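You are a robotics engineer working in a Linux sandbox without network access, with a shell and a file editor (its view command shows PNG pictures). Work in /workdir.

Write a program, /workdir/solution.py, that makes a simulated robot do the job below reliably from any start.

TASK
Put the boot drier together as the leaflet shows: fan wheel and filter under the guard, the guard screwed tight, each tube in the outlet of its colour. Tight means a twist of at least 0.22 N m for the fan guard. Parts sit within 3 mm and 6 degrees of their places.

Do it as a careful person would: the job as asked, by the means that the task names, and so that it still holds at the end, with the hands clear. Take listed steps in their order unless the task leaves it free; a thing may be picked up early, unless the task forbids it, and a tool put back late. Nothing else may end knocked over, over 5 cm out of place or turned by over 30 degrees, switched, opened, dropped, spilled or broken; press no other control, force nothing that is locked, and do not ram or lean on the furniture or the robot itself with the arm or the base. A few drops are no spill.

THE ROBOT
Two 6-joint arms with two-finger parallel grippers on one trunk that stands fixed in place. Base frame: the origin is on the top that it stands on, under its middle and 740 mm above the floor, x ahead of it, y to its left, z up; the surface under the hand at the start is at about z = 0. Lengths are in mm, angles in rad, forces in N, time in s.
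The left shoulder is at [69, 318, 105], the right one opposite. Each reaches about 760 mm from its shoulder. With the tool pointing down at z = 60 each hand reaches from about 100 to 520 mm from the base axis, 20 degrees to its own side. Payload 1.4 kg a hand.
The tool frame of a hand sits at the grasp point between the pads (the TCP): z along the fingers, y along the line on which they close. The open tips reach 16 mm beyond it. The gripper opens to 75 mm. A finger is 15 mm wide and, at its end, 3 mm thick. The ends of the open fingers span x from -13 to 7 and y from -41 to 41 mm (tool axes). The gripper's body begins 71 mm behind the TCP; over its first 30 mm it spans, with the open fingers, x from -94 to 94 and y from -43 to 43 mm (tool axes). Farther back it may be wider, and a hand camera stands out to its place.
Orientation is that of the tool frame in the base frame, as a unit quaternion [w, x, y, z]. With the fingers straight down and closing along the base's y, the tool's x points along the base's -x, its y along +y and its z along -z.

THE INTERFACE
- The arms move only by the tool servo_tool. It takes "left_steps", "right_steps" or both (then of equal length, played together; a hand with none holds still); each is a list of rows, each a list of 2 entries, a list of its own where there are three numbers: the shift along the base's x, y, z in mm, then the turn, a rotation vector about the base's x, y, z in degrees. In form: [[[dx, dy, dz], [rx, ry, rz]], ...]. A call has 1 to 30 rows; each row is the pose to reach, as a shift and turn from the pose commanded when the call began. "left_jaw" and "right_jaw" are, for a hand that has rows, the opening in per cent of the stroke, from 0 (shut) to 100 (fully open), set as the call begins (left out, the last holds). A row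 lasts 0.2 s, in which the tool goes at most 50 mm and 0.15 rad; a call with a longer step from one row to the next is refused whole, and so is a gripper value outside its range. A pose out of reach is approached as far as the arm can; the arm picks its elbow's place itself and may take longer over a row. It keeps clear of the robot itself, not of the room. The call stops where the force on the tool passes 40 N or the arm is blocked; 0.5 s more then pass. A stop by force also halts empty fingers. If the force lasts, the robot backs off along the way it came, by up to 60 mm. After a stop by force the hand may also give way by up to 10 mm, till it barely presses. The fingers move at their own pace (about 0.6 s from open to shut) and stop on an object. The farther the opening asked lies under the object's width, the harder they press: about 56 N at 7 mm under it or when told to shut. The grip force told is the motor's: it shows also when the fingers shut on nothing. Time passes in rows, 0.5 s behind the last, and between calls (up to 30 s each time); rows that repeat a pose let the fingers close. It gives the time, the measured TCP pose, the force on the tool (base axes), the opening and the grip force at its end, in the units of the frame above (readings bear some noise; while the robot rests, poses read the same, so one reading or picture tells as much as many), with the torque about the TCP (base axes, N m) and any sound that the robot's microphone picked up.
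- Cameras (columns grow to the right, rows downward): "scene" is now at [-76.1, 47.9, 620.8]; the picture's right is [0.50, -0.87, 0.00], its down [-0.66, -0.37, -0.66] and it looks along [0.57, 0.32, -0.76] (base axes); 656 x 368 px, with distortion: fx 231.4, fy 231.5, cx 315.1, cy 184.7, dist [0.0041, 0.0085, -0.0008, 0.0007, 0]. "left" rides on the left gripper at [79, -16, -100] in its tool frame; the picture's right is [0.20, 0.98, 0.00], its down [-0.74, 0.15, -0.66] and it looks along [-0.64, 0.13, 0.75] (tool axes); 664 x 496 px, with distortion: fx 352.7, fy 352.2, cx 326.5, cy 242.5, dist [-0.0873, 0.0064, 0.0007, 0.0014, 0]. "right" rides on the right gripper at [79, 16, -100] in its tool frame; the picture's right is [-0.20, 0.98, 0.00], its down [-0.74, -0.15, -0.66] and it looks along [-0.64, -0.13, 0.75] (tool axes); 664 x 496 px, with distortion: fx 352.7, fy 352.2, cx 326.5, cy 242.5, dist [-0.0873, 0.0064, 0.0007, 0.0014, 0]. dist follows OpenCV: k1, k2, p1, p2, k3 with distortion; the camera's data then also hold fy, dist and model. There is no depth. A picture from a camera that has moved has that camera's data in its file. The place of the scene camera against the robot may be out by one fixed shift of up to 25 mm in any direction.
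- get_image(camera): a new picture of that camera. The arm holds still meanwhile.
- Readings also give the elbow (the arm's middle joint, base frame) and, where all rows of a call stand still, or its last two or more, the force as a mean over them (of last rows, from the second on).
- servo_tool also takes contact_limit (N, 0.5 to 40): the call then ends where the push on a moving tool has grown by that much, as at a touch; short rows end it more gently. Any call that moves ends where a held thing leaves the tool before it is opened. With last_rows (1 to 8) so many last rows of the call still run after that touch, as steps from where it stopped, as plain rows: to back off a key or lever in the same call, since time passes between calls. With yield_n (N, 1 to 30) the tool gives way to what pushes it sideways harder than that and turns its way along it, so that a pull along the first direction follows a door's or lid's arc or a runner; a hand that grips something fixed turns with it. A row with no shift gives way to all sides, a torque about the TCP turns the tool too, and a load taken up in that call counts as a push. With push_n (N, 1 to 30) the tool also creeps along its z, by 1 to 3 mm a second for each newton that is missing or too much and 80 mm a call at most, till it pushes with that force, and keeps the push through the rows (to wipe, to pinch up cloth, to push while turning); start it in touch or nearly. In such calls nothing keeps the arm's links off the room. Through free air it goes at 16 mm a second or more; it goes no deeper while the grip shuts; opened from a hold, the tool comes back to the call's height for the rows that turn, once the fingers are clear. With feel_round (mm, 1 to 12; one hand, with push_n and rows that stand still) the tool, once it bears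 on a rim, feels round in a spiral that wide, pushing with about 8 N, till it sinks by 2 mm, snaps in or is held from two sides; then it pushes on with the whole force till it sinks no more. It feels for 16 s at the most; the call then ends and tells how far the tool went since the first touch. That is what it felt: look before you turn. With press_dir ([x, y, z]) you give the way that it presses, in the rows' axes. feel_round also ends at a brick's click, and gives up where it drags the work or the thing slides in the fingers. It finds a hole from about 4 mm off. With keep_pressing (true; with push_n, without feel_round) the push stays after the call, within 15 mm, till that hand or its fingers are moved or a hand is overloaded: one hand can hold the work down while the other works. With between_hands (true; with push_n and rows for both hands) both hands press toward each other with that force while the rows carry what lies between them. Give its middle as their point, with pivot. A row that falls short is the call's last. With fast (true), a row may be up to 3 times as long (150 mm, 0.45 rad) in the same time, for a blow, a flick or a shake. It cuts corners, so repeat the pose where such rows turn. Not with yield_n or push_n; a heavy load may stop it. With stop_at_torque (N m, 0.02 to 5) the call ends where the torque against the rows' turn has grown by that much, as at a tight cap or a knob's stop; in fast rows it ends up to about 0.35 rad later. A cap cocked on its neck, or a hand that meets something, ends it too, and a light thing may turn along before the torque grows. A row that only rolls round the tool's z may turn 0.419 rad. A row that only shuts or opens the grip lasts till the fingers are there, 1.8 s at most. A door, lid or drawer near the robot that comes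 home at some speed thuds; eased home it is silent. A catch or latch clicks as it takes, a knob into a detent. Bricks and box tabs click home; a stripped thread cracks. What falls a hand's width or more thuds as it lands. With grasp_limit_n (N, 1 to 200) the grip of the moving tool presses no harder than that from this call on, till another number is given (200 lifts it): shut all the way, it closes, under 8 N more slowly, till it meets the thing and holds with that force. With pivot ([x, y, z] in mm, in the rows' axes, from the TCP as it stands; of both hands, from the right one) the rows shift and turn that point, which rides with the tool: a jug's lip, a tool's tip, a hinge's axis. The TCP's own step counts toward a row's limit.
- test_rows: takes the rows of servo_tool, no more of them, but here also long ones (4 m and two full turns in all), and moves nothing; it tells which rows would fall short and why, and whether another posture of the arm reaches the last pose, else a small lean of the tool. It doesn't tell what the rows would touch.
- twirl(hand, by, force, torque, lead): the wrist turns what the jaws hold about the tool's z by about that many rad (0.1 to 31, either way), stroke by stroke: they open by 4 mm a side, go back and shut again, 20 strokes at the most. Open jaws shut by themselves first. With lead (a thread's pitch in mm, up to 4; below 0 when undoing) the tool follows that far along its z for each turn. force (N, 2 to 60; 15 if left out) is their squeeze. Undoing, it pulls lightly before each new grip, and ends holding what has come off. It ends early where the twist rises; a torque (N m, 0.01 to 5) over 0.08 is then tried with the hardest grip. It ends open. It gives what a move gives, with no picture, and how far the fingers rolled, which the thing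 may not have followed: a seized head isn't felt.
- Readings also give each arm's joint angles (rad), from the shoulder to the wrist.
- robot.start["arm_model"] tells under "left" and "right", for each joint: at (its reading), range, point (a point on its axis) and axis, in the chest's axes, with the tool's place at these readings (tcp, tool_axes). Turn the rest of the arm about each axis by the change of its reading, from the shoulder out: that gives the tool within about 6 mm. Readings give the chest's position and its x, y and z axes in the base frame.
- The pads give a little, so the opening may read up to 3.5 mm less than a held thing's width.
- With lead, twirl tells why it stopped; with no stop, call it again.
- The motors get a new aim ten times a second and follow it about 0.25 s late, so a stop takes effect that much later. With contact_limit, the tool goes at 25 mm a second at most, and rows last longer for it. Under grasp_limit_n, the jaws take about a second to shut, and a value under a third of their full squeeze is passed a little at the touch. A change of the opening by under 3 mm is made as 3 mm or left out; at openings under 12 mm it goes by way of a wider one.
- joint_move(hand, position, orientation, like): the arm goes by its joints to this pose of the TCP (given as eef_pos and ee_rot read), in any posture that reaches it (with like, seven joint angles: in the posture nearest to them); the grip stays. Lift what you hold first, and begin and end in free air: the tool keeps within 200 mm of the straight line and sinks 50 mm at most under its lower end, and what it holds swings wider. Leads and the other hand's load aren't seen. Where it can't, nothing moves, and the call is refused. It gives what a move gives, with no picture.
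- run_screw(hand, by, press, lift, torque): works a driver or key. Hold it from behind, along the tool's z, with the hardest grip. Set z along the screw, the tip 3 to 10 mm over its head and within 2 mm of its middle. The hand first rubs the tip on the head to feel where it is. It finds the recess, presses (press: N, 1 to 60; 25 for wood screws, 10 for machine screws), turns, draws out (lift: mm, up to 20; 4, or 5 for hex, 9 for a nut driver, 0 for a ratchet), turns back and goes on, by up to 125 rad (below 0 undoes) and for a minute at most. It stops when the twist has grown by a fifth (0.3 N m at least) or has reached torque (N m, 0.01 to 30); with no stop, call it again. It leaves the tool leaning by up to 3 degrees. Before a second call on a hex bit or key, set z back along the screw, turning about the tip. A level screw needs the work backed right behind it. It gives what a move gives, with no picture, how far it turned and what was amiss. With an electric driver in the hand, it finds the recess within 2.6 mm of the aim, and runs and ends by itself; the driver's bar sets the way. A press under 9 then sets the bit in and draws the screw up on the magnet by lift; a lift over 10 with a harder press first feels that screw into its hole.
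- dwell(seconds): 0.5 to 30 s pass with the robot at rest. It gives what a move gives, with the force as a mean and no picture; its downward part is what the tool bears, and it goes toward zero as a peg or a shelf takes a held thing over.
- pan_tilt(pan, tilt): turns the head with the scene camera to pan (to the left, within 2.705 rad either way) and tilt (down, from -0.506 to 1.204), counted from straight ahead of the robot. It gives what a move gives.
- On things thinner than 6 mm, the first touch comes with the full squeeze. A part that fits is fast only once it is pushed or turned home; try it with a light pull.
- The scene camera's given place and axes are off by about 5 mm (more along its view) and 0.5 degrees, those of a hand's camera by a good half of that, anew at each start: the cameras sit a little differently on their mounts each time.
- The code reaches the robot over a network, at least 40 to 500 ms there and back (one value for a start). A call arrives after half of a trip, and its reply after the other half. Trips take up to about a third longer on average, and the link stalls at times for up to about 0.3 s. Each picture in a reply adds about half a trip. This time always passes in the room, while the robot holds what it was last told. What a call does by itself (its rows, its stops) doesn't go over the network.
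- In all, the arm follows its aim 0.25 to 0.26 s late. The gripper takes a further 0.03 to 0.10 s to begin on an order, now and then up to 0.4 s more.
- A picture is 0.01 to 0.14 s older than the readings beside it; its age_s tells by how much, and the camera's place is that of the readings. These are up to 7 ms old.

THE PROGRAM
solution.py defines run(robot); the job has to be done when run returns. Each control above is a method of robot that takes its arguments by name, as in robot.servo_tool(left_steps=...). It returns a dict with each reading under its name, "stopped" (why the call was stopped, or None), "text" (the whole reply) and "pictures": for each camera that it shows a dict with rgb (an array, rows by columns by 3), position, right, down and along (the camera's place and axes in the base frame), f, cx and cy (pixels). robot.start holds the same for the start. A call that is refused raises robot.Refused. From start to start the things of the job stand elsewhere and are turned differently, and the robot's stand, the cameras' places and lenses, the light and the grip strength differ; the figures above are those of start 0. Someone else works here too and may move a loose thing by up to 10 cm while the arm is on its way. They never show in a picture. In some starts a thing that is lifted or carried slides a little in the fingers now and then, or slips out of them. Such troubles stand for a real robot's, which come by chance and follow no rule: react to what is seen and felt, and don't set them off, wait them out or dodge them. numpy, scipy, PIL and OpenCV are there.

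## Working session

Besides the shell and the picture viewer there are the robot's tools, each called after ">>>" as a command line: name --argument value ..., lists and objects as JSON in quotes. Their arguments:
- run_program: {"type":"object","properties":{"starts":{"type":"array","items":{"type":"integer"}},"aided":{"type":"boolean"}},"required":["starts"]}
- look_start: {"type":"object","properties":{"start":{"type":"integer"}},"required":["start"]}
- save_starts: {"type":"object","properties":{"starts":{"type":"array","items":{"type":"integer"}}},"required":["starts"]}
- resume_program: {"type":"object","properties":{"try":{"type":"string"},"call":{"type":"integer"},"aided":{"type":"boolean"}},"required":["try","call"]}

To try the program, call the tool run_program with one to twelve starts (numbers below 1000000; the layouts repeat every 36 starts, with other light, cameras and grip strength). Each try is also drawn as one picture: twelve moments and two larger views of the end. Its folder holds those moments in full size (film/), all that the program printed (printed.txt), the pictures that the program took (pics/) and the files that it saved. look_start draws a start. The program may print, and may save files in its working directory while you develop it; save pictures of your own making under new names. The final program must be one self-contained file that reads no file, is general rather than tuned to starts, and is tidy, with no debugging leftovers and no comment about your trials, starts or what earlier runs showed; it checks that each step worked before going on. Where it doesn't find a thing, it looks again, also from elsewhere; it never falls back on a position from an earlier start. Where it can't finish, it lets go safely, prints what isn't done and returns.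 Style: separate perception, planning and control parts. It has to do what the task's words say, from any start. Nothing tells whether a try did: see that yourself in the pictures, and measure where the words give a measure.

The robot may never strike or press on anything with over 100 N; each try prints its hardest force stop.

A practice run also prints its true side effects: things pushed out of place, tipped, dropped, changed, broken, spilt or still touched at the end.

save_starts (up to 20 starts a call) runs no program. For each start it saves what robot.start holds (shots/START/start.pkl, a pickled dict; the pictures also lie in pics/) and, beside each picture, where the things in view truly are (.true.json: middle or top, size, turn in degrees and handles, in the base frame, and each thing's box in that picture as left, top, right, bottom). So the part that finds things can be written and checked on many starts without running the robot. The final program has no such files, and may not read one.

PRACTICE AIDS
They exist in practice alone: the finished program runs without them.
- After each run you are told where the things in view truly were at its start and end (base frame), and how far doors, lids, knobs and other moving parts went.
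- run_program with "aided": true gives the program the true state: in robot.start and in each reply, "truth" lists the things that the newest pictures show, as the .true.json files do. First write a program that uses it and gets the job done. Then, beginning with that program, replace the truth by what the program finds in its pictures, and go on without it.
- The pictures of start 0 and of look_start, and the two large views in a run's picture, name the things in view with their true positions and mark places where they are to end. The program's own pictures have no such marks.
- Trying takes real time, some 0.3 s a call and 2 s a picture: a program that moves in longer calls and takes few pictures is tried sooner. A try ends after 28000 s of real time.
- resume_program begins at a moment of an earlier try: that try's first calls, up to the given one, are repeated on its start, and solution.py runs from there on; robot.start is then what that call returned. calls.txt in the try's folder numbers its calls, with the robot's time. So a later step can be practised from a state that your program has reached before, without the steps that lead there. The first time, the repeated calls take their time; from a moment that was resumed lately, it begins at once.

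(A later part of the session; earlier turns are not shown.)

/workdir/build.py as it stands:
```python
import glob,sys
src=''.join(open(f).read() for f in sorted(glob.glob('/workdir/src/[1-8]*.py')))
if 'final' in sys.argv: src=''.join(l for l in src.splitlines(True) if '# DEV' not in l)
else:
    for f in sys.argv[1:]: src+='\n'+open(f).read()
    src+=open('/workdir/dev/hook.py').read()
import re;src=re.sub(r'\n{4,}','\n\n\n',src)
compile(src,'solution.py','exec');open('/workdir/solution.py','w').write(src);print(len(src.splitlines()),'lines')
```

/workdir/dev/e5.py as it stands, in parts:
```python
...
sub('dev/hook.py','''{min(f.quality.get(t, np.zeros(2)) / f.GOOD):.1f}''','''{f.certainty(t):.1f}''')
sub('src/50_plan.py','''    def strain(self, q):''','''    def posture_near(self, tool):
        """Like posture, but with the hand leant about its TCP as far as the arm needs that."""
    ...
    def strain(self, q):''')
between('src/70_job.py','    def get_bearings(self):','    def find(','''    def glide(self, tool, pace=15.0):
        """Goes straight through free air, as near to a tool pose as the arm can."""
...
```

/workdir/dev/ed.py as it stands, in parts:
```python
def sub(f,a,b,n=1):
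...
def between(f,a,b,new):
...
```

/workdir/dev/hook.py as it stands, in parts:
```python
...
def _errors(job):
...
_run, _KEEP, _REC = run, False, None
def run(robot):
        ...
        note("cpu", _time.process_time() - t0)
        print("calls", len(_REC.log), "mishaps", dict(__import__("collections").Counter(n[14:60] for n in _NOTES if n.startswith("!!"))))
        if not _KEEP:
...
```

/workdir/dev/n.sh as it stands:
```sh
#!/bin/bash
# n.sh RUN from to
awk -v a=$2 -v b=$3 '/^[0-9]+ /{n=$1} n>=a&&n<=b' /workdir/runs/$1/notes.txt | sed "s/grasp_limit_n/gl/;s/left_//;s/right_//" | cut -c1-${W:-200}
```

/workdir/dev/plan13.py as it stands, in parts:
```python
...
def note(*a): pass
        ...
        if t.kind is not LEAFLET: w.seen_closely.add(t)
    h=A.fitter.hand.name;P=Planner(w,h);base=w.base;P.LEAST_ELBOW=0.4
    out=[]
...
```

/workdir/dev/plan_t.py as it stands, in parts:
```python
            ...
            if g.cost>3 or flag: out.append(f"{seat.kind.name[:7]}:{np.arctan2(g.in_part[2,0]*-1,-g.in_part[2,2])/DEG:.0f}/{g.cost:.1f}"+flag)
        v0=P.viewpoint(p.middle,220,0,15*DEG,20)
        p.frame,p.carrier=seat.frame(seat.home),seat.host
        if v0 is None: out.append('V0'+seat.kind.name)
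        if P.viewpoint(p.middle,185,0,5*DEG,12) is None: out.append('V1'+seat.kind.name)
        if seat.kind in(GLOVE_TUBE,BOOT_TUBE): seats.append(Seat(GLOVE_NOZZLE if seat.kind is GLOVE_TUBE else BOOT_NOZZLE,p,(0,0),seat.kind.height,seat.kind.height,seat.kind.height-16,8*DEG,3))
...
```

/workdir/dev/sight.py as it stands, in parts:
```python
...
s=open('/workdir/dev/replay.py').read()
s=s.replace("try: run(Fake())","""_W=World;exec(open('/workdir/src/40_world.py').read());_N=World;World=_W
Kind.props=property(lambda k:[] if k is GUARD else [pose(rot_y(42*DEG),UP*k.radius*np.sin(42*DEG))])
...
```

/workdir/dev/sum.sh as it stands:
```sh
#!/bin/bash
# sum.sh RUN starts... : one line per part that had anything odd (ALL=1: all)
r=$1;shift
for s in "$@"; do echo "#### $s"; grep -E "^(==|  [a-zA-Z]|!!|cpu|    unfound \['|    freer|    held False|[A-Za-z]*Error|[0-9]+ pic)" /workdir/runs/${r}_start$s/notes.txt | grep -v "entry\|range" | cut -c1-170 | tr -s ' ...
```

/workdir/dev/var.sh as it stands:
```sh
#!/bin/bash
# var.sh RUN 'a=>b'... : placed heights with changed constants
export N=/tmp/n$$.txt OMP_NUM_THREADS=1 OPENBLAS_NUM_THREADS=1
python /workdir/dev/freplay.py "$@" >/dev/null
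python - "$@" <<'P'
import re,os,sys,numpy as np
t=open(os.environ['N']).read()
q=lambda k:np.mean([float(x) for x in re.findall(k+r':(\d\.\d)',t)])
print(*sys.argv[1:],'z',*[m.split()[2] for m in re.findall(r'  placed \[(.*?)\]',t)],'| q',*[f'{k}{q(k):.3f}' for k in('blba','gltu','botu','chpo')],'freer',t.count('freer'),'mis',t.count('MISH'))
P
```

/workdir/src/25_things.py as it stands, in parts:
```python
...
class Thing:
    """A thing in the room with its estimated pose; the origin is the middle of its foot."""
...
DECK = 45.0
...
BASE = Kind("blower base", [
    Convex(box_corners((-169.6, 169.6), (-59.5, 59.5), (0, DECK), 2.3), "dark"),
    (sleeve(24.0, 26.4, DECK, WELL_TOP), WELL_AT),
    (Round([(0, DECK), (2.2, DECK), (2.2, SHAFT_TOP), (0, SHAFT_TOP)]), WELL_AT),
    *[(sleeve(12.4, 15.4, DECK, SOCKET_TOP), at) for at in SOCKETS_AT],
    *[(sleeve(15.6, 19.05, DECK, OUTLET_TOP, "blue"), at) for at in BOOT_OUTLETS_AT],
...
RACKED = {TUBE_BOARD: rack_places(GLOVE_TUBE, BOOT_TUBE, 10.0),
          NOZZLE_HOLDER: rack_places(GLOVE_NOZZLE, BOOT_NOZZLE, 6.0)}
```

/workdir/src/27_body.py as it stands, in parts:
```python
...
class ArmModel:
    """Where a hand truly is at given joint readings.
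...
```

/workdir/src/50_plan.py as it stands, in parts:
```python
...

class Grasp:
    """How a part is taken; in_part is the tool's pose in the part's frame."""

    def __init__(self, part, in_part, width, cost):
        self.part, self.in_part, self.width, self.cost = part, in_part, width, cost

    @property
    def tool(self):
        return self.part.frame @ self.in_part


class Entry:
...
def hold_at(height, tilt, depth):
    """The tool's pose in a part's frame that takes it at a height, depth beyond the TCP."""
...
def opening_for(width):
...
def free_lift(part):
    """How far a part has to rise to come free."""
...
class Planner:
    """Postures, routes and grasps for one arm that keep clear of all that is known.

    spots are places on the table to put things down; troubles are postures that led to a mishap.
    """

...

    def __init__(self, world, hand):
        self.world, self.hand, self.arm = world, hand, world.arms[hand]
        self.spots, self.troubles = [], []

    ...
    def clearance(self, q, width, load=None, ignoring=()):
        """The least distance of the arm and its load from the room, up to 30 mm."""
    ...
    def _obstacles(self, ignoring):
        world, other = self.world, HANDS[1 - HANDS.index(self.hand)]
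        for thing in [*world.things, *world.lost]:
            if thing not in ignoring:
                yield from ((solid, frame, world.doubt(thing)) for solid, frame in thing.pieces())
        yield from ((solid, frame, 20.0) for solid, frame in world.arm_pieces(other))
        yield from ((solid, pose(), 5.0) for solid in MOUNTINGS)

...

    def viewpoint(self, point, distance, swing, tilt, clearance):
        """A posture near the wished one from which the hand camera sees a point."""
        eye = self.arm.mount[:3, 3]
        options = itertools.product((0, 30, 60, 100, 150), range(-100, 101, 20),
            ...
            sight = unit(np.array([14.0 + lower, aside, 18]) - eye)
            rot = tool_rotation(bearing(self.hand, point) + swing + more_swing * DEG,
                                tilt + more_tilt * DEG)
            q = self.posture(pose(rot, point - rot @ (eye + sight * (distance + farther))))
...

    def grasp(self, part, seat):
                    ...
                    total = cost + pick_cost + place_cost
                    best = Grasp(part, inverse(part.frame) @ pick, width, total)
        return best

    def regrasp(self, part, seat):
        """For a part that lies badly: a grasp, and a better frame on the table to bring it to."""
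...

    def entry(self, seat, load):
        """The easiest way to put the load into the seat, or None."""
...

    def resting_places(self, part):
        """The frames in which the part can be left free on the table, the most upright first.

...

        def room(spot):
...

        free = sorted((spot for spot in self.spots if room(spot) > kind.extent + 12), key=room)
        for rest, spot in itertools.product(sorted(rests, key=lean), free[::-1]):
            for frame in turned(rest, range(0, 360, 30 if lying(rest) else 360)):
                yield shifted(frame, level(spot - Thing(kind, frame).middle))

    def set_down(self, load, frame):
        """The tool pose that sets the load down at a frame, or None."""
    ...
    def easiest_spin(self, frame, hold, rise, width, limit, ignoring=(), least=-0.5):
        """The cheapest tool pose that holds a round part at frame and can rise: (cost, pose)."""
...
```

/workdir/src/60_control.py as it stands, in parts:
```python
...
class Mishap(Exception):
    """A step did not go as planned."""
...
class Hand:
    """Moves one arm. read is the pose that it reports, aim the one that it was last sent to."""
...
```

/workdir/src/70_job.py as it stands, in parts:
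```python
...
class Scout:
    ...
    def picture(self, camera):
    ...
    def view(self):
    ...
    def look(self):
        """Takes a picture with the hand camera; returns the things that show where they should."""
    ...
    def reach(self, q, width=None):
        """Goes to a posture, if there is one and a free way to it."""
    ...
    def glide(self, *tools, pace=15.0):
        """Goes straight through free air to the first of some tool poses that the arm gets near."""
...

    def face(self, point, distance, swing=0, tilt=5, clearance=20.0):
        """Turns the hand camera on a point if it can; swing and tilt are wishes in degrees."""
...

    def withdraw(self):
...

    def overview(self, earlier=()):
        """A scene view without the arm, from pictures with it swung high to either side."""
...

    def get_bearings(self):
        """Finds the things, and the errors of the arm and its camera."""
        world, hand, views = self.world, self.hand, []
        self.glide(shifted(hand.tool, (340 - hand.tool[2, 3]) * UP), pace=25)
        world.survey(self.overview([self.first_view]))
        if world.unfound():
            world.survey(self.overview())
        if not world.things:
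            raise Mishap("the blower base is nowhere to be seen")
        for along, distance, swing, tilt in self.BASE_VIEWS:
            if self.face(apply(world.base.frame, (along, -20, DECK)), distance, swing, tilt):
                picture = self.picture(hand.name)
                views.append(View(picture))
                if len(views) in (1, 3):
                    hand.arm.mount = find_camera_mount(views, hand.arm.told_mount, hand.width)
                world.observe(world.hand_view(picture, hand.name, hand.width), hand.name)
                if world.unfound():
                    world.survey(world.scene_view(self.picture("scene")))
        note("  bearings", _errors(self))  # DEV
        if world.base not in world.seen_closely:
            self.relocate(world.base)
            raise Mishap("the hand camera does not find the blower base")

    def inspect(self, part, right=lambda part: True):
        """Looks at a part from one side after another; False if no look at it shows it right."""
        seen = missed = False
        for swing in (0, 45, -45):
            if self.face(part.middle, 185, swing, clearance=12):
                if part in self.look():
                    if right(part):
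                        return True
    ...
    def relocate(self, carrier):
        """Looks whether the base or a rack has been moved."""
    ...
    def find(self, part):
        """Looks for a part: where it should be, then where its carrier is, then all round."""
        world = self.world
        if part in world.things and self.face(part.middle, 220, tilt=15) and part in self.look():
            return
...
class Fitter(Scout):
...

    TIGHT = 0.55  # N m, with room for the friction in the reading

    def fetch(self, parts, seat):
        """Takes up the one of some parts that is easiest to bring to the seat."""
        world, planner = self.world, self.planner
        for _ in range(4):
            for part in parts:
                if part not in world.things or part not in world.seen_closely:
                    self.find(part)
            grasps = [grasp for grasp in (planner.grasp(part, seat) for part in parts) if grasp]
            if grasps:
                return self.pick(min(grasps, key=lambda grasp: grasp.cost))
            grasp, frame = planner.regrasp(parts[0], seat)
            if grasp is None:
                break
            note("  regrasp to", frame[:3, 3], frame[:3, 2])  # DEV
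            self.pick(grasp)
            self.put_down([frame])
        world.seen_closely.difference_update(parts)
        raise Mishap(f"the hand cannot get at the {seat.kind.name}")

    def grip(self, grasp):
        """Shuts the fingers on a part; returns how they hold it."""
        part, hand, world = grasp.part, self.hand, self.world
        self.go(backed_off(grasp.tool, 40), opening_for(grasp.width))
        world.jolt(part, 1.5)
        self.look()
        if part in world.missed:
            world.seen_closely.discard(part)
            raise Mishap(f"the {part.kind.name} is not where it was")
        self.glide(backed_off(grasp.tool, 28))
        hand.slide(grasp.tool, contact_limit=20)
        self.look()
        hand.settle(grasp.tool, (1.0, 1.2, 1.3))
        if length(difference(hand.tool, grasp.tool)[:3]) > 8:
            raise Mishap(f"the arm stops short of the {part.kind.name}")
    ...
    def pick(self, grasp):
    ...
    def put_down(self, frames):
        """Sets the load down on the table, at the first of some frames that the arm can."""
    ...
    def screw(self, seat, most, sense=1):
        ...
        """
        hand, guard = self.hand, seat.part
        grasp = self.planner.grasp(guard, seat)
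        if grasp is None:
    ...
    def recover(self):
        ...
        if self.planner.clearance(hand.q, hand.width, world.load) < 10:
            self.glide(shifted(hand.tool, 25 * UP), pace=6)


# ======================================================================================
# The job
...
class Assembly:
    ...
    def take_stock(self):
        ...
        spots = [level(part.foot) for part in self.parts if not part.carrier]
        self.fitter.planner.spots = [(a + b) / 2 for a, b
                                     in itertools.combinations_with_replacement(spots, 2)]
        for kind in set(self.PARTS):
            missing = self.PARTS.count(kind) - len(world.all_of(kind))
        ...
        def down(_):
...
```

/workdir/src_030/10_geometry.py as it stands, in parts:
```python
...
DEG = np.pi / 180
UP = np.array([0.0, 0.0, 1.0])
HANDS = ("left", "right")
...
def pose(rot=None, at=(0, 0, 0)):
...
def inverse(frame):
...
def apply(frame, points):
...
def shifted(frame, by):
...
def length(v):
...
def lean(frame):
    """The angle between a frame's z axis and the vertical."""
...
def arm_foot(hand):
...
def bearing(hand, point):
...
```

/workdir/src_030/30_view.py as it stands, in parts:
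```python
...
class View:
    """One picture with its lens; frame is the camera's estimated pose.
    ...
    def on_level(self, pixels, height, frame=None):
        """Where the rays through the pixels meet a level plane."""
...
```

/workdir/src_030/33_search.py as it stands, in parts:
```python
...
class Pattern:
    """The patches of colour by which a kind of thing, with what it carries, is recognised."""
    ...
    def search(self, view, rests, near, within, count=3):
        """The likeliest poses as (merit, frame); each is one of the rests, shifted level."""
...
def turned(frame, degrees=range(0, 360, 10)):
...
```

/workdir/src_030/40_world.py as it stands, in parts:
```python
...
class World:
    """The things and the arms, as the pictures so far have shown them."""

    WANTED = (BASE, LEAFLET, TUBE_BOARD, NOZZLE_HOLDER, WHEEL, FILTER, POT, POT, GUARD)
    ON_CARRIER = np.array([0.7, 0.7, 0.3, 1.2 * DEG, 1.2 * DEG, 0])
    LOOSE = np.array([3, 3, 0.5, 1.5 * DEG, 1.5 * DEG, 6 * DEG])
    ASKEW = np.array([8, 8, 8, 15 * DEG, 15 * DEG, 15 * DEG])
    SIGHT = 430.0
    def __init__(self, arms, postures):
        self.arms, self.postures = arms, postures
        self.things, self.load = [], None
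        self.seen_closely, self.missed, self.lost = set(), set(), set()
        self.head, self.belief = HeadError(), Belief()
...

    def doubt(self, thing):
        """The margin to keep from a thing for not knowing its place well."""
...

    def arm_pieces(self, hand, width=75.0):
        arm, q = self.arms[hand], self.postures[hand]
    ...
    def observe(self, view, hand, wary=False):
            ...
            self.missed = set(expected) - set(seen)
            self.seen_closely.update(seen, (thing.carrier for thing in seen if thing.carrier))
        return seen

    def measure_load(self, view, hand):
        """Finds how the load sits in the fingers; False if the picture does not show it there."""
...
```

```bash
cd /workdir; cp -r src src_033; cat dev/ed.py; cat > dev/e.py <<'E'
from ed import *
F='70_job'
between(F,'class Scout:','    def picture(self, camera):','''class Scout:
    """Moves the arms through free air and looks for things.

    One arm works at a time: the main one, which is nearer to the drier, wherever it can.
    """

    DRAWN_IN, LEANING_OUT = (-0.25, 1.3, 1.3, 0, 0), (0.25, 0.7, 1.4, 0, 0)
    BASE_VIEWS = ((0, 290, 0, 15), (-60, 260, 35, 15), (60, 260, -35, 15),
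                  (0, 230, 0, 35), (90, 190, 25, 5), (-90, 190, -25, 5))

    def __init__(self, robot):
        self.robot, start = robot, robot.start
        arms = {}
        for name in HANDS:
            tool = pose(np.array(start["arm_model"][name]["tool_axes"]).T, start[name + "_eef_pos"])
            arms[name] = ArmModel(name, inverse(tool) @ View(start["pictures"][name]).told)
        self.hands = {name: Hand(robot, arms[name]) for name in HANDS}
        self.world = World(arms, {name: self.hands[name].q for name in HANDS})
        self.planners = {name: Planner(self.world, name) for name in HANDS}
        self.first_view = view = self.world.scene_view(start["pictures"]["scene"])
        finds = Pattern(BASE).search(view, turned(pose()), np.zeros(2), 900)
        self.middle = finds[0][1][:3, 3] if finds else view.on_level(view.centre, 0)[0]
        self.main = min(HANDS, key=lambda name: length(self.middle - arm_foot(name)))
        self.working, self.calibrated = self.main, set()

    @property
    def hand(self):
        return self.hands[self.working]

    @property
    def planner(self):
        return self.planners[self.working]

    def use(self, name):
        """Makes an arm the working one."""
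        if name != self.working:
            self.withdraw()
            self.working = name
        if name not in self.calibrated:
            self.rise()
            self.calibrate()

''')
E
sed -n 1,58p src/10_geometry.py
```

```text
def sub(f,a,b,n=1):
    f='/workdir/'+(f if '/' in f else 'src/'+f)
    s=open(f).read(); assert a in s,(f,a); open(f,'w').write(s.replace(a,b,n))
def between(f,a,b,new):
    f='/workdir/'+(f if '/' in f else 'src/'+f)
    s=open(f).read();i=s.index(a);j=s.index(b,i) if b else len(s);open(f,'w').write(s[:i]+new+s[j:])
"""Assembles the boot drier: fan wheel, filter, guard, charcoal pots, tubes and nozzles.

Parts of this file: geometry, models, perception, planning, control, skills, and the job itself.
Lengths are in mm and angles in rad; poses are 4 x 4 matrices.
"""
import contextlib
import copy
import functools
import itertools

import cv2
import numpy as np
from scipy.spatial import ConvexHull
from scipy.spatial.distance import cdist
from scipy.spatial.transform import Rotation

# ======================================================================================
# Geometry and arm kinematics
# ======================================================================================

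DEG = np.pi / 180
UP = np.array([0.0, 0.0, 1.0])
HANDS = ("left", "right")
MIRROR = {"left": -1, "right": 1}
JOINT_LOW = np.array([-2.5, -1.53589, 0.03491, -1.53589, -1.53589, -2.05949])
JOINT_HIGH = np.array([2.5, 2.05949, 3.05433, 1.53589, 1.53589, 2.05949])
JOINT_AXES = [2, 1, 1, 1, 0, 2]
WRIST_TO_TCP = np.array([44.0, 0.0, 166.3])


def rot_x(a):
    c, s = np.cos(a), np.sin(a)
    return np.array([[1, 0, 0], [0, c, -s], [0, s, c]])


def rot_y(a):
    c, s = np.cos(a), np.sin(a)
    return np.array([[c, 0, s], [0, 1, 0], [-s, 0, c]])


def rot_z(a):
    c, s = np.cos(a), np.sin(a)
    return np.array([[c, -s, 0], [s, c, 0], [0, 0, 1]])


def rot_of(vector):
    return cv2.Rodrigues(np.array(vector, float))[0]


def rotvec(rot):
    return Rotation.from_matrix(rot).as_rotvec()


def pose(rot=None, at=(0, 0, 0)):
    out = np.eye(4)
    out[:3, 3] = at
    if rot is not None:
        out[:3, :3] = rot
```

```bash
cd /workdir; cat > dev/e.py <<'E'
from ed import *
F='70_job.py'
between(F,'class Scout:','    def picture(self, camera):','''class Scout:
    """Moves the arms through free air and looks for things.

    One arm works at a time: wherever it can, the main one, which is nearer to the drier.
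    """

    DRAWN_IN, LEANING_OUT = (-0.25, 1.3, 1.3, 0, 0), (0.25, 0.7, 1.4, 0, 0)
    BASE_VIEWS = ((0, 290, 0, 15), (-60, 260, 35, 15), (60, 260, -35, 15),
                  (0, 230, 0, 35), (90, 190, 25, 5), (-90, 190, -25, 5))

    def __init__(self, robot):
        self.robot, start = robot, robot.start
        arms = {}
        for name in HANDS:
            tool = pose(np.array(start["arm_model"][name]["tool_axes"]).T, start[name + "_eef_pos"])
            arms[name] = ArmModel(name, inverse(tool) @ View(start["pictures"][name]).told)
        self.hands = {name: Hand(robot, arms[name]) for name in HANDS}
        self.world = World(arms, {name: self.hands[name].q for name in HANDS})
        self.planners = {name: Planner(self.world, name) for name in HANDS}
        self.first_view = view = self.world.scene_view(start["pictures"]["scene"])
        finds = Pattern(BASE).search(view, turned(pose()), np.zeros(2), 900)
        self.middle = finds[0][1][:3, 3] if finds else view.on_level(view.centre, 0)[0]
        self.main = self.working = min(HANDS, key=lambda name: length(self.middle - arm_foot(name)))

    @property
    def hand(self):
        return self.hands[self.working]

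    @property
    def planner(self):
        return self.planners[self.working]

    def use(self, name):
        """Makes an arm the working one."""
        if name != self.working:
            note("  USE", name)  # DEV
            self.withdraw()
            self.working = name
            if name not in self.world.calibrated:
                self.rise()
                self.calibrate()

''')
between(F,'    def face(self, point','    def overview(','''    def rise(self):
        self.glide(shifted(self.hand.tool, (340 - self.hand.tool[2, 3]) * UP), pace=25)

    def withdraw(self):
        """Draws the arm in and swings it outward."""
        name = self.working
        for swing in (0.8, 1.2, 0.4, 0):
            q = np.r_[bearing(name, self.middle) - MIRROR[name] * swing, self.DRAWN_IN]
            if self.planner.clearance(q, 75.0) > 20 and self.reach(q, 75.0):
                break
        self.world.postures[name] = self.hand.q

    def point_camera(self, point, distance, **wishes):
        return self.reach(self.planner.viewpoint(point, distance, **wishes), 75.0)

    def face(self, point, distance, **wishes):
        """Turns a hand camera on a point, if need be the other arm's; False if neither can."""
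        if self.point_camera(point, distance, **wishes):
            return True
        other = OTHER[self.working]
        if self.world.load or self.planners[other].viewpoint(point, distance, **wishes) is None:
            return False
        self.use(other)
        return self.point_camera(point, distance, **wishes)

''')
between(F,'    def get_bearings(','    def inspect(','''    def get_bearings(self):
        """Finds the things, and the errors of the main arm."""
        world = self.world
        self.rise()
        world.survey(self.overview([self.first_view]))
        if world.unfound():
            world.survey(self.overview())
        if not world.things:
            raise Mishap("the blower base is nowhere to be seen")
        self.calibrate(surveying=True)

    def calibrate(self, surveying=False):
        """Finds the errors of the working arm and its camera by some looks at the base."""
        world, hand, views = self.world, self.hand, []
        for along, distance, swing, tilt in self.BASE_VIEWS:
            point = apply(world.base.frame, (along, -20, DECK))
            if self.point_camera(point, distance, swing=swing, tilt=tilt):
                picture = self.picture(hand.name)
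                views.append(View(picture))
                if len(views) in (1, 3):
                    hand.arm.mount = find_camera_mount(views, hand.arm.told_mount, hand.width)
                world.observe(world.hand_view(picture, hand.name, hand.width), hand.name)
                if surveying and world.unfound():
                    world.survey(world.scene_view(self.picture("scene")))
        note("  bearings", _errors(self))  # DEV
        if hand.name not in world.calibrated:
            self.relocate(world.base)
            raise Mishap("the hand camera does not find the blower base")

''')
between(F,'    TIGHT = 0.55','    def grip(','''    TIGHT = 0.55  # N m, with room for the friction in the reading

    def fetch(self, parts, seat):
        """Takes up the one of some parts that is easiest to bring to the seat."""
        world = self.world
        for _ in range(7):
            for part in parts:
                if part not in world.things or part not in world.seen_closely:
                    self.find(part)
            grasp = self._choose(parts, seat)
            if grasp is None:
                break
            if grasp.hand != self.working:
                self.use(grasp.hand)
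                if self.point_camera(grasp.part.middle, 220, tilt=15):
                    self.look()
                continue
            self.pick(grasp)
            if grasp.stopover is None:
                return
            note("  regrasp to", grasp.stopover[:3, 3], grasp.stopover[:3, 2])  # DEV
            self.put_down([grasp.stopover])
        world.seen_closely.difference_update(parts)
        raise Mishap(f"no hand can get at the {seat.kind.name}")

    def _choose(self, parts, seat):
        """The best grasp of either arm, which leads to the seat or else to a better place."""
        planners = self.planners.values()
        grasps = [planner.grasp(part, seat) for planner in planners for part in parts]
        if not any(grasps):
            grasps = [planner.regrasp(parts[0], seat, planners) for planner in planners]
        return min(filter(None, grasps), default=None, key=lambda grasp: (
            grasp.cost + 2.5 * (grasp.hand != self.main) + 0.5 * (grasp.hand != self.working)))

''')
sub(F,'''        hand, guard = self.hand, seat.part
''','''        self.use(self.main)
        hand, guard = self.hand, seat.part
''')
sub(F,'''            self.glide(shifted(hand.tool, 25 * UP), pace=6)
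''','''            self.glide(shifted(hand.tool, 25 * UP), pace=6)
        if not world.load:
            self.use(self.main)
''')
sub(F,'''        self.fitter.planner.spots = [(a + b) / 2 for a, b
                                     in itertools.combinations_with_replacement(spots, 2)]
''','''        world.spots = [(a + b) / 2 for a, b in itertools.combinations_with_replacement(spots, 2)]
''')
sub('10_geometry.py','''MIRROR = {''','''OTHER = {"left": "right", "right": "left"}
MIRROR = {''')
W='40_world.py'
sub(W,'''    """The things and the arms, as the pictures so far have shown them."""
''','''    """The things and the arms, as the pictures so far have shown them.

    calibrated holds the hands whose cameras have seen the base; spots are places on the table to
    put things down.
    """
''')
sub(W,'''        self.things, self.load = [], None
''','''        self.things, self.load, self.spots, self.calibrated = [], None, [], set()
''')
between(W,'    def doubt(self','    def arm_pieces','''    def doubt(self, thing, hand):
        """The margin for a hand to keep from a thing for not knowing well where either is."""
        if hand not in self.calibrated:
            return 25.0
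        return 0.0 if thing in self.seen_closely else 10.0

''')
sub(W,'''            self.seen_closely.update(seen, (thing.carrier for thing in seen if thing.carrier))
''','''            self.seen_closely.update(seen, (thing.carrier for thing in seen if thing.carrier))
            if self.base in seen:
                self.calibrated.add(hand)
''')
P='50_plan.py'
between(P,'class Grasp:','    @property\n    def tool','''class Grasp:
    """How a hand takes a part; in_part is the tool's pose in the part's frame.

    stopover is the frame on the table at which the part has to be set down and taken anew, if any.
    """

    def __init__(self, hand, part, in_part, width, cost):
        self.hand, self.part, self.in_part, self.width, self.cost = hand, part, in_part, width, cost
        self.stopover = None

''')
sub(P,"    spots are places on the table to put things down; troubles are postures that led to a mishap.","    troubles are the postures that have led to a mishap.")
sub(P,"self.spots, self.troubles = [], []","self.troubles = []")
sub(P,'''        world, other = self.world, HANDS[1 - HANDS.index(self.hand)]
''','''        world = self.world
''')
sub(P,'''                yield from ((solid, frame, world.doubt(thing)) for solid, frame in thing.pieces())
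        yield from ((solid, frame, 20.0) for solid, frame in world.arm_pieces(other))
''','''                doubt = world.doubt(thing, self.hand)
                yield from ((solid, frame, doubt) for solid, frame in thing.pieces())
        yield from ((solid, frame, 20.0) for solid, frame in world.arm_pieces(OTHER[self.hand]))
''')
sub(P,'''    def viewpoint(self, point, distance, swing, tilt, clearance):
        """A posture near the wished one from which the hand camera sees a point."""
''','''    def viewpoint(self, point, distance, swing=0, tilt=5, clearance=20.0):
        """A posture in which the hand camera sees a point; swing and tilt are wishes in degrees."""
''')
sub(P,'''bearing(self.hand, point) + swing + more_swing * DEG,
                                tilt + more_tilt * DEG)''','''bearing(self.hand, point) + (swing + more_swing) * DEG,
                                (tilt + more_tilt) * DEG)''')
sub(P,"best = Grasp(part,","best = Grasp(self.hand, part,")
between(P,'    def regrasp(','    def entry(','''    def regrasp(self, part, seat, takers):
        """A grasp that lays a part where one of some planners can take it to the seat, or None."""
        width, grasps = 2 * part.kind.radius, []
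        for tilt, depth in itertools.product(range(-180, 180, 10), (6, 10.5)):
            cost, tool = self.easiest_spin(part.frame, hold_at(part.kind.waist, tilt, depth),
                                           free_lift(part), opening_for(width), 50, [part])
            if tool is not None:
                in_part = inverse(part.frame) @ tool
                grasps.append(Grasp(self.hand, part, in_part, width, cost + depth / 5))
        grasps.sort(key=lambda grasp: grasp.cost)
        for frame in self.resting_places(part) if grasps else ():
            if (lean(frame) < lean(part.frame) - 0.5
                    or any(taker.grasp(Thing(part.kind, frame), seat) for taker in takers)):
                for grasp in grasps:
                    if self.set_down(Load(part, inverse(grasp.in_part), width), frame) is not None:
                        grasp.stopover = frame
                        return grasp
        return None

''')
sub(P,'''        free = sorted((spot for spot in self.spots if room(spot) > kind.extent + 12), key=room)
        for rest, spot in itertools.product(sorted(rests, key=lean), free[::-1]):
''','''        free = [spot for spot in self.world.spots if room(spot) > kind.extent + 12]
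        for rest, spot in itertools.product(sorted(rests, key=lean), sorted(free, key=room)[::-1]):
''')
sub('dev/plan_t.py',"P.viewpoint(p.middle,220,0,15*DEG,20)","P.viewpoint(p.middle,220,0,15,20)")
sub('dev/plan_t.py',"0,5*DEG,12)","0,5,12)")
sub('dev/plan_t.py',"P=Planner(w,h);","P=Planner(w,h);w.calibrated.add(h);")
sub('dev/plan13.py',"P=Planner(w,h);","P=Planner(w,h);w.calibrated.add(h);")
sub('dev/sum.sh',"bearings|!!|","bearings|USE|regr|!!|")
sub('dev/hook.py','print("calls", len(_REC.log),','print("calls", len(_REC.log), "use", sum(n.startswith("  USE") for n in _NOTES),')
E
cd dev; python e.py; cd ..; python build.py; awk 'length>100 && !/# DEV/' src/*.py; dev/var.sh 029_start1009
```

```text
2648 lines
029_start1009 z | q blba1.940 gltunan botu1.550 chpo1.729 freer 0 mis 0
numpy/_core/fromnumeric.py:3860: RuntimeWarning: Mean of empty slice.
  return _methods._mean(a, axis=axis, dtype=dtype,
numpy/_core/_methods.py:144: RuntimeWarning: invalid value encountered in scalar divide
  ret = ret.dtype.type(ret / rcount)
```

```bash
cd /workdir; python dev/freplay.py 029_start1009; tail -20 /tmp/notes.txt | cut -c1-200; grep -n "face(" src/*.py
```

```text
TypeError: Scout.face() takes 3 positional arguments but 4 were given
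calls 51 use 0 mishaps {}
  File "solution.py", line 2521, in assemble
    self.fill(Seat(WHEEL, base, WELL_AT, rim, SHAFT_TOP, DECK, 0))
    ~~~~~~~~~^^^^^^^^^^^^^^^^^^^^^^^^^^^^^^^^^^^^^^^^^^^^^^^^^^^^^
  File "solution.py", line 2504, in fill
    self.persist(self.put_in, seat)
    ~~~~~~~~~~~~^^^^^^^^^^^^^^^^^^^
  File "solution.py", line 2451, in persist
    return step(*arguments)
  File "solution.py", line 2482, in put_in
    fitter.leave(seat)
    ~~~~~~~~~~~~^^^^^^
  File "solution.py", line 2361, in leave
    if not self.inspect(part, seat.holds):
           ~~~~~~~~~~~~^^^^^^^^^^^^^^^^^^
  File "solution.py", line 2153, in inspect
    if self.face(part.middle, 185, swing, clearance=12):
       ~~~~~~~~~^^^^^^^^^^^^^^^^^^^^^^^^^^^^^^^^^^^^^^^
TypeError: Scout.face() takes 3 positional arguments but 4 were given

cpu 11.19
src/70_job.py:103:    def face(self, point, distance, **wishes):
src/70_job.py:158:            if self.face(part.middle, 185, swing, clearance=12):
src/70_job.py:173:            if self.face(carrier.middle, distance, tilt=15):
src/70_job.py:179:        if part in world.things and self.face(part.middle, 220, tilt=15) and part in self.look():
src/70_job.py:190:            if self.face(spot, 190) and world.seek(self.view(), part, spot):
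src/70_job.py:209:        if not self.face(spot, 270):
```

```bash
cd /workdir; sed -i 's/185, swing, clearance=12/185, swing=swing, clearance=12/' src/70_job.py; cat > dev/lim.py <<'E'
# test: the main arm may not pick from the farther rack; with _RELAY the other may not place
_RELAY = False
_pg, _pr = Planner.grasp, Planner.regrasp
def _barred(s, part):
    racks = [t for t in s.world.things if t.kind in RACKED]
    far = min(racks, key=lambda t: length(t.foot - arm_foot(OTHER[_JOB.fitter.main])))
    return s.hand == _JOB.fitter.main and part.carrier is far
def _g2(s, part, seat):
    if _barred(s, part) or (_RELAY and s.hand != _JOB.fitter.main): return None
    return _pg(s, part, seat)
def _r2(s, part, *a): return None if _barred(s, part) else _pr(s, part, *a)
Planner.grasp, Planner.regrasp = _g2, _r2
E
python build.py; dev/var.sh 029_start1009; python build.py dev/lim.py; cd dev; python far.py 2>&1 | head -1 | cut -c1-900
```

```text
2648 lines
029_start1009 z -1. 0.3 0.8 0.8 0.6 1.1 1.5 1. 1.4 0.3 0.9 0.2 -0.8 | q blba2.031 gltu1.666 botu1.685 chpo1.730 freer 0 mis 0
2661 lines
no tube board 3; no tube board 11; no nozzle holder 12; no tube board 17; no nozzle holder 27; no nozzle holder 30; no nozzle holder 32; [(13, 751), (22, 730), (8, 726), (24, 714), (25, 699), (6, 694), (10, 692), (26, 691), (4, 679), (29, 679), (20, 662), (23, 658), (5, 657), (2, 653), (14, 649), (28, 648), (35, 646), (31, 634), (7, 631), (0, 629), (1, 622), (9, 621), (21, 610), (34, 607), (18, 602), (16, 601), (33, 601), (15, 599), (19, 588), (32, 494)]
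```

>>> run_program --starts '[13,22,25,34]' --aided true

```text
start 13: the program ran to its end; ended at 722 s after 366 calls; force stops 0; side effects: none; picture: runs/034_start13/film.png
truly, at the start (base frame, mm): fan wheel middle [402.0, 382.0, 10.0], turned -159.0 degrees; air filter middle [370.0, 280.0, 6.0], turned -131.0 degrees; charcoal pot middle [567.0, 403.0, 15.0], turned -146.0 degrees; charcoal pot middle [296.0, 307.0, 15.0], turned -163.0 degrees; glove tube middle [774.0, 444.0, 45.0], turned -155.0 degrees; glove nozzle middle [148.0, 81.0, 42.0], turned -123.0 degrees; boot tube middle [808.0, 371.0, 60.0], turned -155.0 degrees; boot nozzle middle [215.0, 37.0, 37.0], turned -123.0 degrees; boot tube middle [744.0, 342.0, 60.0], turned -155.0 degrees; boot nozzle middle [176.0, -21.0, 37.0], turned -123.0 degrees; glove tube middle [710.0, 414.0, 45.0], turned -155.0 degrees; glove nozzle middle [109.0, 23.0, 42.0], turned -123.0 degrees; fan guard middle [293.0, 217.0, 10.0], turned -128.0 degrees; nozzle holder middle [162.0, 30.0, 11.0], turned -123.0 degrees; leaflet middle [701.0, 31.0, 133.0], turned -137.0 degrees
truly, at the end (base frame, mm): air filter middle [467.0, 198.0, 72.0], turned -145.0 degrees; charcoal pot middle [366.0, 145.0, 60.0], turned -180.0 degrees; charcoal pot middle [520.0, 297.0, 60.0], turned -168.0 degrees; glove tube middle [387.0, 80.0, 80.0], turned 153.0 degrees; glove nozzle middle [148.0, 81.0, 42.0], turned -123.0 degrees; boot tube middle [431.0, 125.0, 95.0], turned 173.0 degrees; boot nozzle middle [215.0, 37.0, 37.0], turned -123.0 degrees; boot tube middle [540.0, 234.0, 95.0], turned -157.0 degrees; boot nozzle middle [176.0, -21.0, 37.0], turned -123.0 degrees; glove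 tube middle [585.0, 278.0, 80.0], turned -164.0 degrees; glove nozzle middle [109.0, 23.0, 42.0], turned -123.0 degrees; fan guard middle [467.0, 198.0, 71.0], turned -135.0 degrees; blower base middle [467.0, 198.0, 35.0], turned -135.0 degrees; nozzle holder middle [162.0, 30.0, 11.0], turned -123.0 degrees; leaflet middle [701.0, 31.0, 133.0], turned -137.0 degrees
Stopped because no hand can get at the glove nozzle. Not done: glove nozzle, glove nozzle, boot nozzle, boot nozzle.
calls 367 use 0 mishaps {'and can get at the glove nozzle': 7}

start 22: the program ran to its end; ended at 837 s after 377 calls; force stops 0; side effects: none; picture: runs/034_start22/film.png
truly, at the start (base frame, mm): fan wheel middle [346.0, 403.0, 10.0], turned -108.0 degrees; air filter middle [356.0, 308.0, 6.0], turned -138.0 degrees; charcoal pot middle [460.0, 415.0, 15.0], turned -117.0 degrees; charcoal pot middle [301.0, 238.0, 15.0], turned -127.0 degrees; glove tube middle [745.0, 476.0, 45.0], turned -152.0 degrees; glove nozzle middle [107.0, 149.0, 42.0], turned -131.0 degrees; boot tube middle [782.0, 405.0, 60.0], turned -152.0 degrees; boot nozzle middle [166.0, 96.0, 37.0], turned -131.0 degrees; boot tube middle [720.0, 372.0, 60.0], turned -152.0 degrees; boot nozzle middle [120.0, 43.0, 37.0], turned -131.0 degrees; glove tube middle [683.0, 443.0, 45.0], turned -152.0 degrees; glove nozzle middle [60.0, 96.0, 42.0], turned -131.0 degrees; fan guard middle [256.0, 297.0, 10.0], turned -136.0 degrees; leaflet middle [567.0, 39.0, 133.0], turned -131.0 degrees
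truly, at the end (base frame, mm): air filter middle [432.0, 233.0, 72.0], turned -126.0 degrees; charcoal pot middle [485.0, 333.0, 60.0], turned -129.0 degrees; charcoal pot middle [331.0, 180.0, 60.0], turned -127.0 degrees; glove tube middle [351.0, 116.0, 80.0], turned 124.0 degrees; glove nozzle middle [107.0, 149.0, 42.0], turned -131.0 degrees; boot tube middle [396.0, 160.0, 95.0], turned 155.0 degrees; boot nozzle middle [166.0, 96.0, 37.0], turned -131.0 degrees; boot tube middle [505.0, 269.0, 95.0], turned -145.0 degrees; boot nozzle middle [120.0, 43.0, 37.0], turned -131.0 degrees; glove tube middle [549.0, 314.0, 80.0], turned -155.0 degrees; glove nozzle middle [60.0, 96.0, 42.0], turned -131.0 degrees; fan guard middle [432.0, 233.0, 71.0], turned -163.0 degrees; leaflet middle [567.0, 39.0, 133.0], turned -131.0 degrees; blower base middle [432.0, 233.0, 35.0], turned -135.0 degrees
Stopped because no hand can get at the glove nozzle. Not done: glove nozzle, glove nozzle, boot nozzle, boot nozzle.
calls 378 use 0 mishaps {'fan wheel is not where it was': 1, 'and can get at the glove nozzle': 7}

start 25: the program ran to its end; ended at 628 s after 308 calls; force stops 0; side effects: none; picture: runs/034_start25/film.png
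truly, at the start (base frame, mm): fan wheel middle [222.0, -203.0, 10.0], turned -66.0 degrees; air filter middle [321.0, -293.0, 6.0], turned -34.0 degrees; charcoal pot middle [267.0, -38.0, 15.0], turned -38.0 degrees; charcoal pot middle [483.0, -425.0, 15.0], turned -66.0 degrees; glove tube middle [156.0, 70.0, 45.0], turned -35.0 degrees; glove nozzle middle [648.0, -388.0, 42.0], turned -47.0 degrees; boot tube middle [201.0, 136.0, 60.0], turned -35.0 degrees; boot nozzle middle [706.0, -334.0, 37.0], turned -47.0 degrees; boot tube middle [259.0, 96.0, 60.0], turned -35.0 degrees; boot nozzle middle [754.0, -386.0, 37.0], turned -47.0 degrees; glove tube middle [213.0, 30.0, 45.0], turned -35.0 degrees; glove nozzle middle [695.0, -440.0, 42.0], turned -47.0 degrees; fan guard middle [365.0, -362.0, 10.0], turned -47.0 degrees; blower base middle [403.0, -205.0, 35.0], turned -45.0 degrees; tube board middle [207.0, 83.0, 11.0], turned -35.0 degrees; leaflet middle [600.0, 69.0, 133.0], turned -42.0 degrees
truly, at the end (base frame, mm): air filter middle [404.0, -205.0, 72.0], turned -18.0 degrees; charcoal pot middle [303.0, -153.0, 60.0], turned -55.0 degrees; charcoal pot middle [456.0, -304.0, 60.0], turned -42.0 degrees; glove tube middle [322.0, -88.0, 80.0], turned -24.0 degrees; glove nozzle middle [648.0, -388.0, 42.0], turned -47.0 degrees; boot tube middle [201.0, 136.0, 60.0], turned -35.0 degrees; boot nozzle middle [706.0, -334.0, 37.0], turned -47.0 degrees; boot tube middle [259.0, 96.0, 60.0], turned -35.0 degrees; boot nozzle middle [754.0, -386.0, 37.0], turned -47.0 degrees; glove tube middle [214.0, 30.0, 45.0], turned -32.0 degrees; glove nozzle middle [695.0, -440.0, 42.0], turned -47.0 degrees; fan guard middle [403.0, -205.0,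 71.0], turned -31.0 degrees; tube board middle [207.0, 83.0, 11.0], turned -35.0 degrees; blower base middle [403.0, -205.0, 35.0], turned -45.0 degrees; leaflet middle [593.0, 61.0, 133.0], turned -39.0 degrees
Stopped because no hand can get at the glove tube. Not done: glove tube, boot tube, boot tube, glove nozzle, glove nozzle, boot nozzle, boot nozzle.
calls 309 use 2 mishaps {'glove tube is not where it was': 1, 'and can get at the glove tube': 6}

start 34: the program ran to its end; ended at 237 s after 79 calls; force stops 0; side effects: none; picture: runs/034_start34/film.png
truly, at the start (base frame, mm): fan wheel middle [484.0, -336.0, 10.0], turned 113.0 degrees; air filter middle [354.0, -259.0, 6.0], turned 142.0 degrees; charcoal pot middle [497.0, -424.0, 15.0], turned 121.0 degrees; charcoal pot middle [389.0, -168.0, 15.0], turned 155.0 degrees; glove tube middle [570.0, -618.0, 45.0], turned 149.0 degrees; glove nozzle middle [244.0, -49.0, 42.0], turned 100.0 degrees; boot tube middle [528.0, -686.0, 60.0], turned 149.0 degrees; boot nozzle middle [166.0, -63.0, 37.0], turned 100.0 degrees; boot tube middle [468.0, -650.0, 60.0], turned 149.0 degrees; boot nozzle middle [153.0, 6.0, 37.0], turned 100.0 degrees; glove tube middle [510.0, -581.0, 45.0], turned 149.0 degrees; glove nozzle middle [232.0, 20.0, 42.0], turned 100.0 degrees; fan guard middle [459.0, -245.0, 10.0], turned 136.0 degrees; leaflet middle [105.0, -603.0, 133.0], turned 139.0 degrees; blower base middle [304.0, -361.0, 35.0], turned 135.0 degrees; tube board middle [519.0, -634.0, 11.0], turned 149.0 degrees
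truly, at the end (base frame, mm): fan wheel middle [484.0, -336.0, 10.0], turned 113.0 degrees; air filter middle [354.0, -259.0, 6.0], turned 142.0 degrees; charcoal pot middle [497.0, -424.0, 15.0], turned 121.0 degrees; charcoal pot middle [389.0, -168.0, 15.0], turned 155.0 degrees; glove nozzle middle [244.0, -49.0, 42.0], turned 100.0 degrees; boot nozzle middle [166.0, -63.0, 37.0], turned 100.0 degrees; boot nozzle middle [153.0, 6.0, 37.0], turned 100.0 degrees; glove nozzle middle [232.0, 20.0, 42.0], turned 100.0 degrees; fan guard middle [459.0, -245.0, 10.0], turned 136.0 degrees; nozzle holder middle [199.0, -22.0, 11.0], turned 100.0 degrees
Stopped because the hand camera does not find the blower base. Not done: fan wheel, air filter, fan guard, charcoal pot, charcoal pot, glove tube, glove tube, boot tube, boot tube, glove nozzle, glove nozzle, boot nozzle, boot nozzle, tightening the guard.
calls 80 use 0 mishaps {'hand camera does not find the blower base': 7}
```

```bash
cd /workdir; dev/n.sh 034_start34 0 45 | cut -c1-170; dev/sum.sh 034 25 22
```

```text
1 servo 10r [  0.   -0.  220.6]  t 3.00 p [159.5, -542.0, 339.6] F [-0.7, 0.1, -4.2] Tz 0.01 w 75.00 g 0.00 
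2 servo 11r [21.8 -7.4 -5.4] {'jaw': 100.0} t 5.90 p [180.7, -549.6, 333.6] F [0.4, 0.6, 1.2] Tz 0.00 w 75.00 g 0.20 
4 pic scene
5 servo 25r [ 55.8 596.9  17.7] {'jaw': 100.0} t 12.90 p [238.0, 46.2, 352.6] F [3.0, 1.6, 4.8] Tz 0.02 w 75.00 g 0.10 
7 pic scene
    unfound []
  bearings shift[-13.1 -15.3] blba[0. 0.]-0 le[  75. -136.]-19 tubo[-2.  4.]-0 noho[-0. -1.]0
9 pic scene
11 pic scene
  resurvey 0.29 0.28 [-0.7 -1.4  0. ]
!! MISHAP the hand camera does not find the blower base
12 servo 2r [ 0.6 -0.5  0.1]  t 40.60 p [237.9, 46.4, 352.2] F [-0.1, -0.4, -1.1] Tz 0.01 w 75.00 g 0.00 
13 servo 1r [0. 0. 0.] {'jaw': 100.0} t 41.40 p [237.9, 46.4, 352.2] F [0.2, 0.0, 0.8] Tz 0.01 w 75.00 g 0.00 
14 servo 4r [  0.1  -0.1 -12.2]  t 42.70 p [237.9, 46.9, 338.0] F [0.4, 2.0, 2.3] Tz -0.02 w 75.00 g 0.00 
16 pic scene
18 pic scene
    unfound []
  bearings shift[-13.1 -15.3] blba[0. 0.]-0 le[  75. -136.]-19 tubo[-2.  4.]-0 noho[-0. -1.]0
20 pic scene
22 pic scene
  resurvey 0.36 0.35 [4.3 9.  0. ]
!! MISHAP the hand camera does not find the blower base
23 servo 1r [-0.1  0.4 -2.1]  t 70.20 p [237.6, 46.8, 337.2] F [-0.3, -1.4, -2.1] Tz -0.01 w 75.00 g 0.10 
24 servo 1r [0. 0. 0.] {'jaw': 100.0} t 71.00 p [237.4, 46.9, 337.3] F [-1.0, 0.0, -0.6] Tz 0.02 w 75.00 g 0.10 
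25 servo 1r [-0.4  0.1  2.1]  t 71.80 p [237.0, 46.7, 339.5] F [0.3, -0.8, -1.7] Tz 0.05 w 75.00 g 0.00 
27 pic scene
29 pic scene
    unfound []
  bearings shift[-13.1 -15.3] blba[0. 0.]-0 le[  75. -136.]-19 tubo[-2.  4.]-0 noho[-0. -1.]0
31 pic scene
33 pic scene
  resurvey 0.36 0.35 [ 5.2 10.   0. ]
!! MISHAP the hand camera does not find the blower base
34 servo 1r [-0.5 -0.2  0.4]  t 98.80 p [237.4, 46.8, 339.3] F [-0.4, -1.2, -2.3] Tz -0.01 w 75.00 g 0.10 
35 servo 1r [0. 0. 0.] {'jaw': 100.0} t 99.60 p [236.9, 47.0, 339.3] F [0.6, 0.6, 0.1] Tz -0.01 w 75.00 g 0.00 
36 servo 1r [-0.   0.3 -0.4]  t 100.30 p [236.9, 47.0, 339.3] F [-0.1, 0.9, 1.2] Tz -0.01 w 75.00 g 0.00 
38 pic scene
40 pic scene
    unfound []
  bearings shift[-13.1 -15.3] blba[0. 0.]-0 le[  75. -136.]-19 tubo[-2.  4.]-0 noho[-0. -1.]0
42 pic scene
44 pic scene
  resurvey 0.36 0.35 [4.3 9.  0. ]
!! MISHAP the hand camera does not find the blower base
45 servo 1r [-0.2  0.  -0.6]  t 131.40 p [236.6, 47.0, 339.4] F [-0.1, -0.4, 1.1] Tz 0.02 w 75.00 g 0.00 
#### 25
 bearings shift[1.7 -1.3] blba[0. 0.]-0 le[-0. 1.]-2 tubo[0. 1.]0 noho[-1. 0.]-5;
@73== fan guard cost 1.27 tilt 10.00 h 18.39; sw 3.33; pr 2.93 T2.6 0; pr 0.84 T0.6 0; placed [0.1 0.3 0.8] 0.72 T0.6 0; wound 12.96 [0.37, 0.46, 0.67, 0.63] 0.14; tightened True [-0.2 0. -8.2] 1.46 T-5.4 0;
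@198== charcoal pot cost 0.81 tilt 20.00 h 30.58;@213 freer True 1.52 1.87; sw 1.62; pr 1.35 T0.2 1; placed [0.4 0.2 0.5] 0.45 T0.2 0; USE left; bearings shift[0.7 -1. ] blba[0. 0.]-0 le[-2. 1.]-2 tubo[-1. -0.]0 noho[-0. -0.]-1;
@270== glove tube cost 1.48 tilt 50.00 h 38.86;@273!! MISHAP the glove tube is not where it was; USE right;@280!! MISHAP no hand can get at the glove tube;@285!! MISHAP no hand can get at the glove tube;@290!! MISHAP no hand can get at the glove tube;@295!! MISHAP no hand can get at the glove tube;@300!! MISHAP no hand can get at the glove tube;@305!! MISHAP no hand can get at the glove tube;cpu 115.19;
#### 22
 bearings shift[0.1 1.5] blba[0. 0.]0 le[-4. -6.]-2 tubo[-2. -0.]-0 noho[-3. 0.]0;
@25== fan wheel cost 0.51 tilt 20.00 h 26.84;@28!! MISHAP the fan wheel is not where it was; found [399.5 487.8 -0.4] [0. -0. 1.];
@67== air filter cost 1.57 tilt 20.00 h 20.31; sw 2.90; STIRRED 2.69 T2.3 1; pr 3.07 T2.3 1; pr 2.65 T2.3 1; placed [-1.1 0.7 1.3] 2.33 T1.3 3;
@94== fan guard cost 1.28 tilt 10.00 h 18.39; sw 3.44; pr 1.04 T0.8 0; placed [-0.5 0.4 0.5] 0.85 T0.8 0; wound 12.91 [0.13, 0.24, 0.78, 0.9] 0.15; tightened True [-0.2 0.1 -5.1] 0.84 T-5.2 0;
@312== boot tube cost 2.03 tilt 75.00 h 92.07; sw 4.52; pr 0.63 T0.4 1; placed [-0.1 0.1 1.4] 0.32 T0.4 0;@344!! MISHAP no hand can get at the glove nozzle;@349!! MISHAP no hand can get at the glove nozzle;@354!! MISHAP no hand can get at the glove nozzle;@359!! MISHAP no hand can get at the glove nozzle;@364!! MISHAP no hand can get at the glove nozzle;@369!! MISHAP no hand can get at the glove nozzle;@374!! MISHAP no hand can get at the glove nozzle;cpu 156.69;
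```

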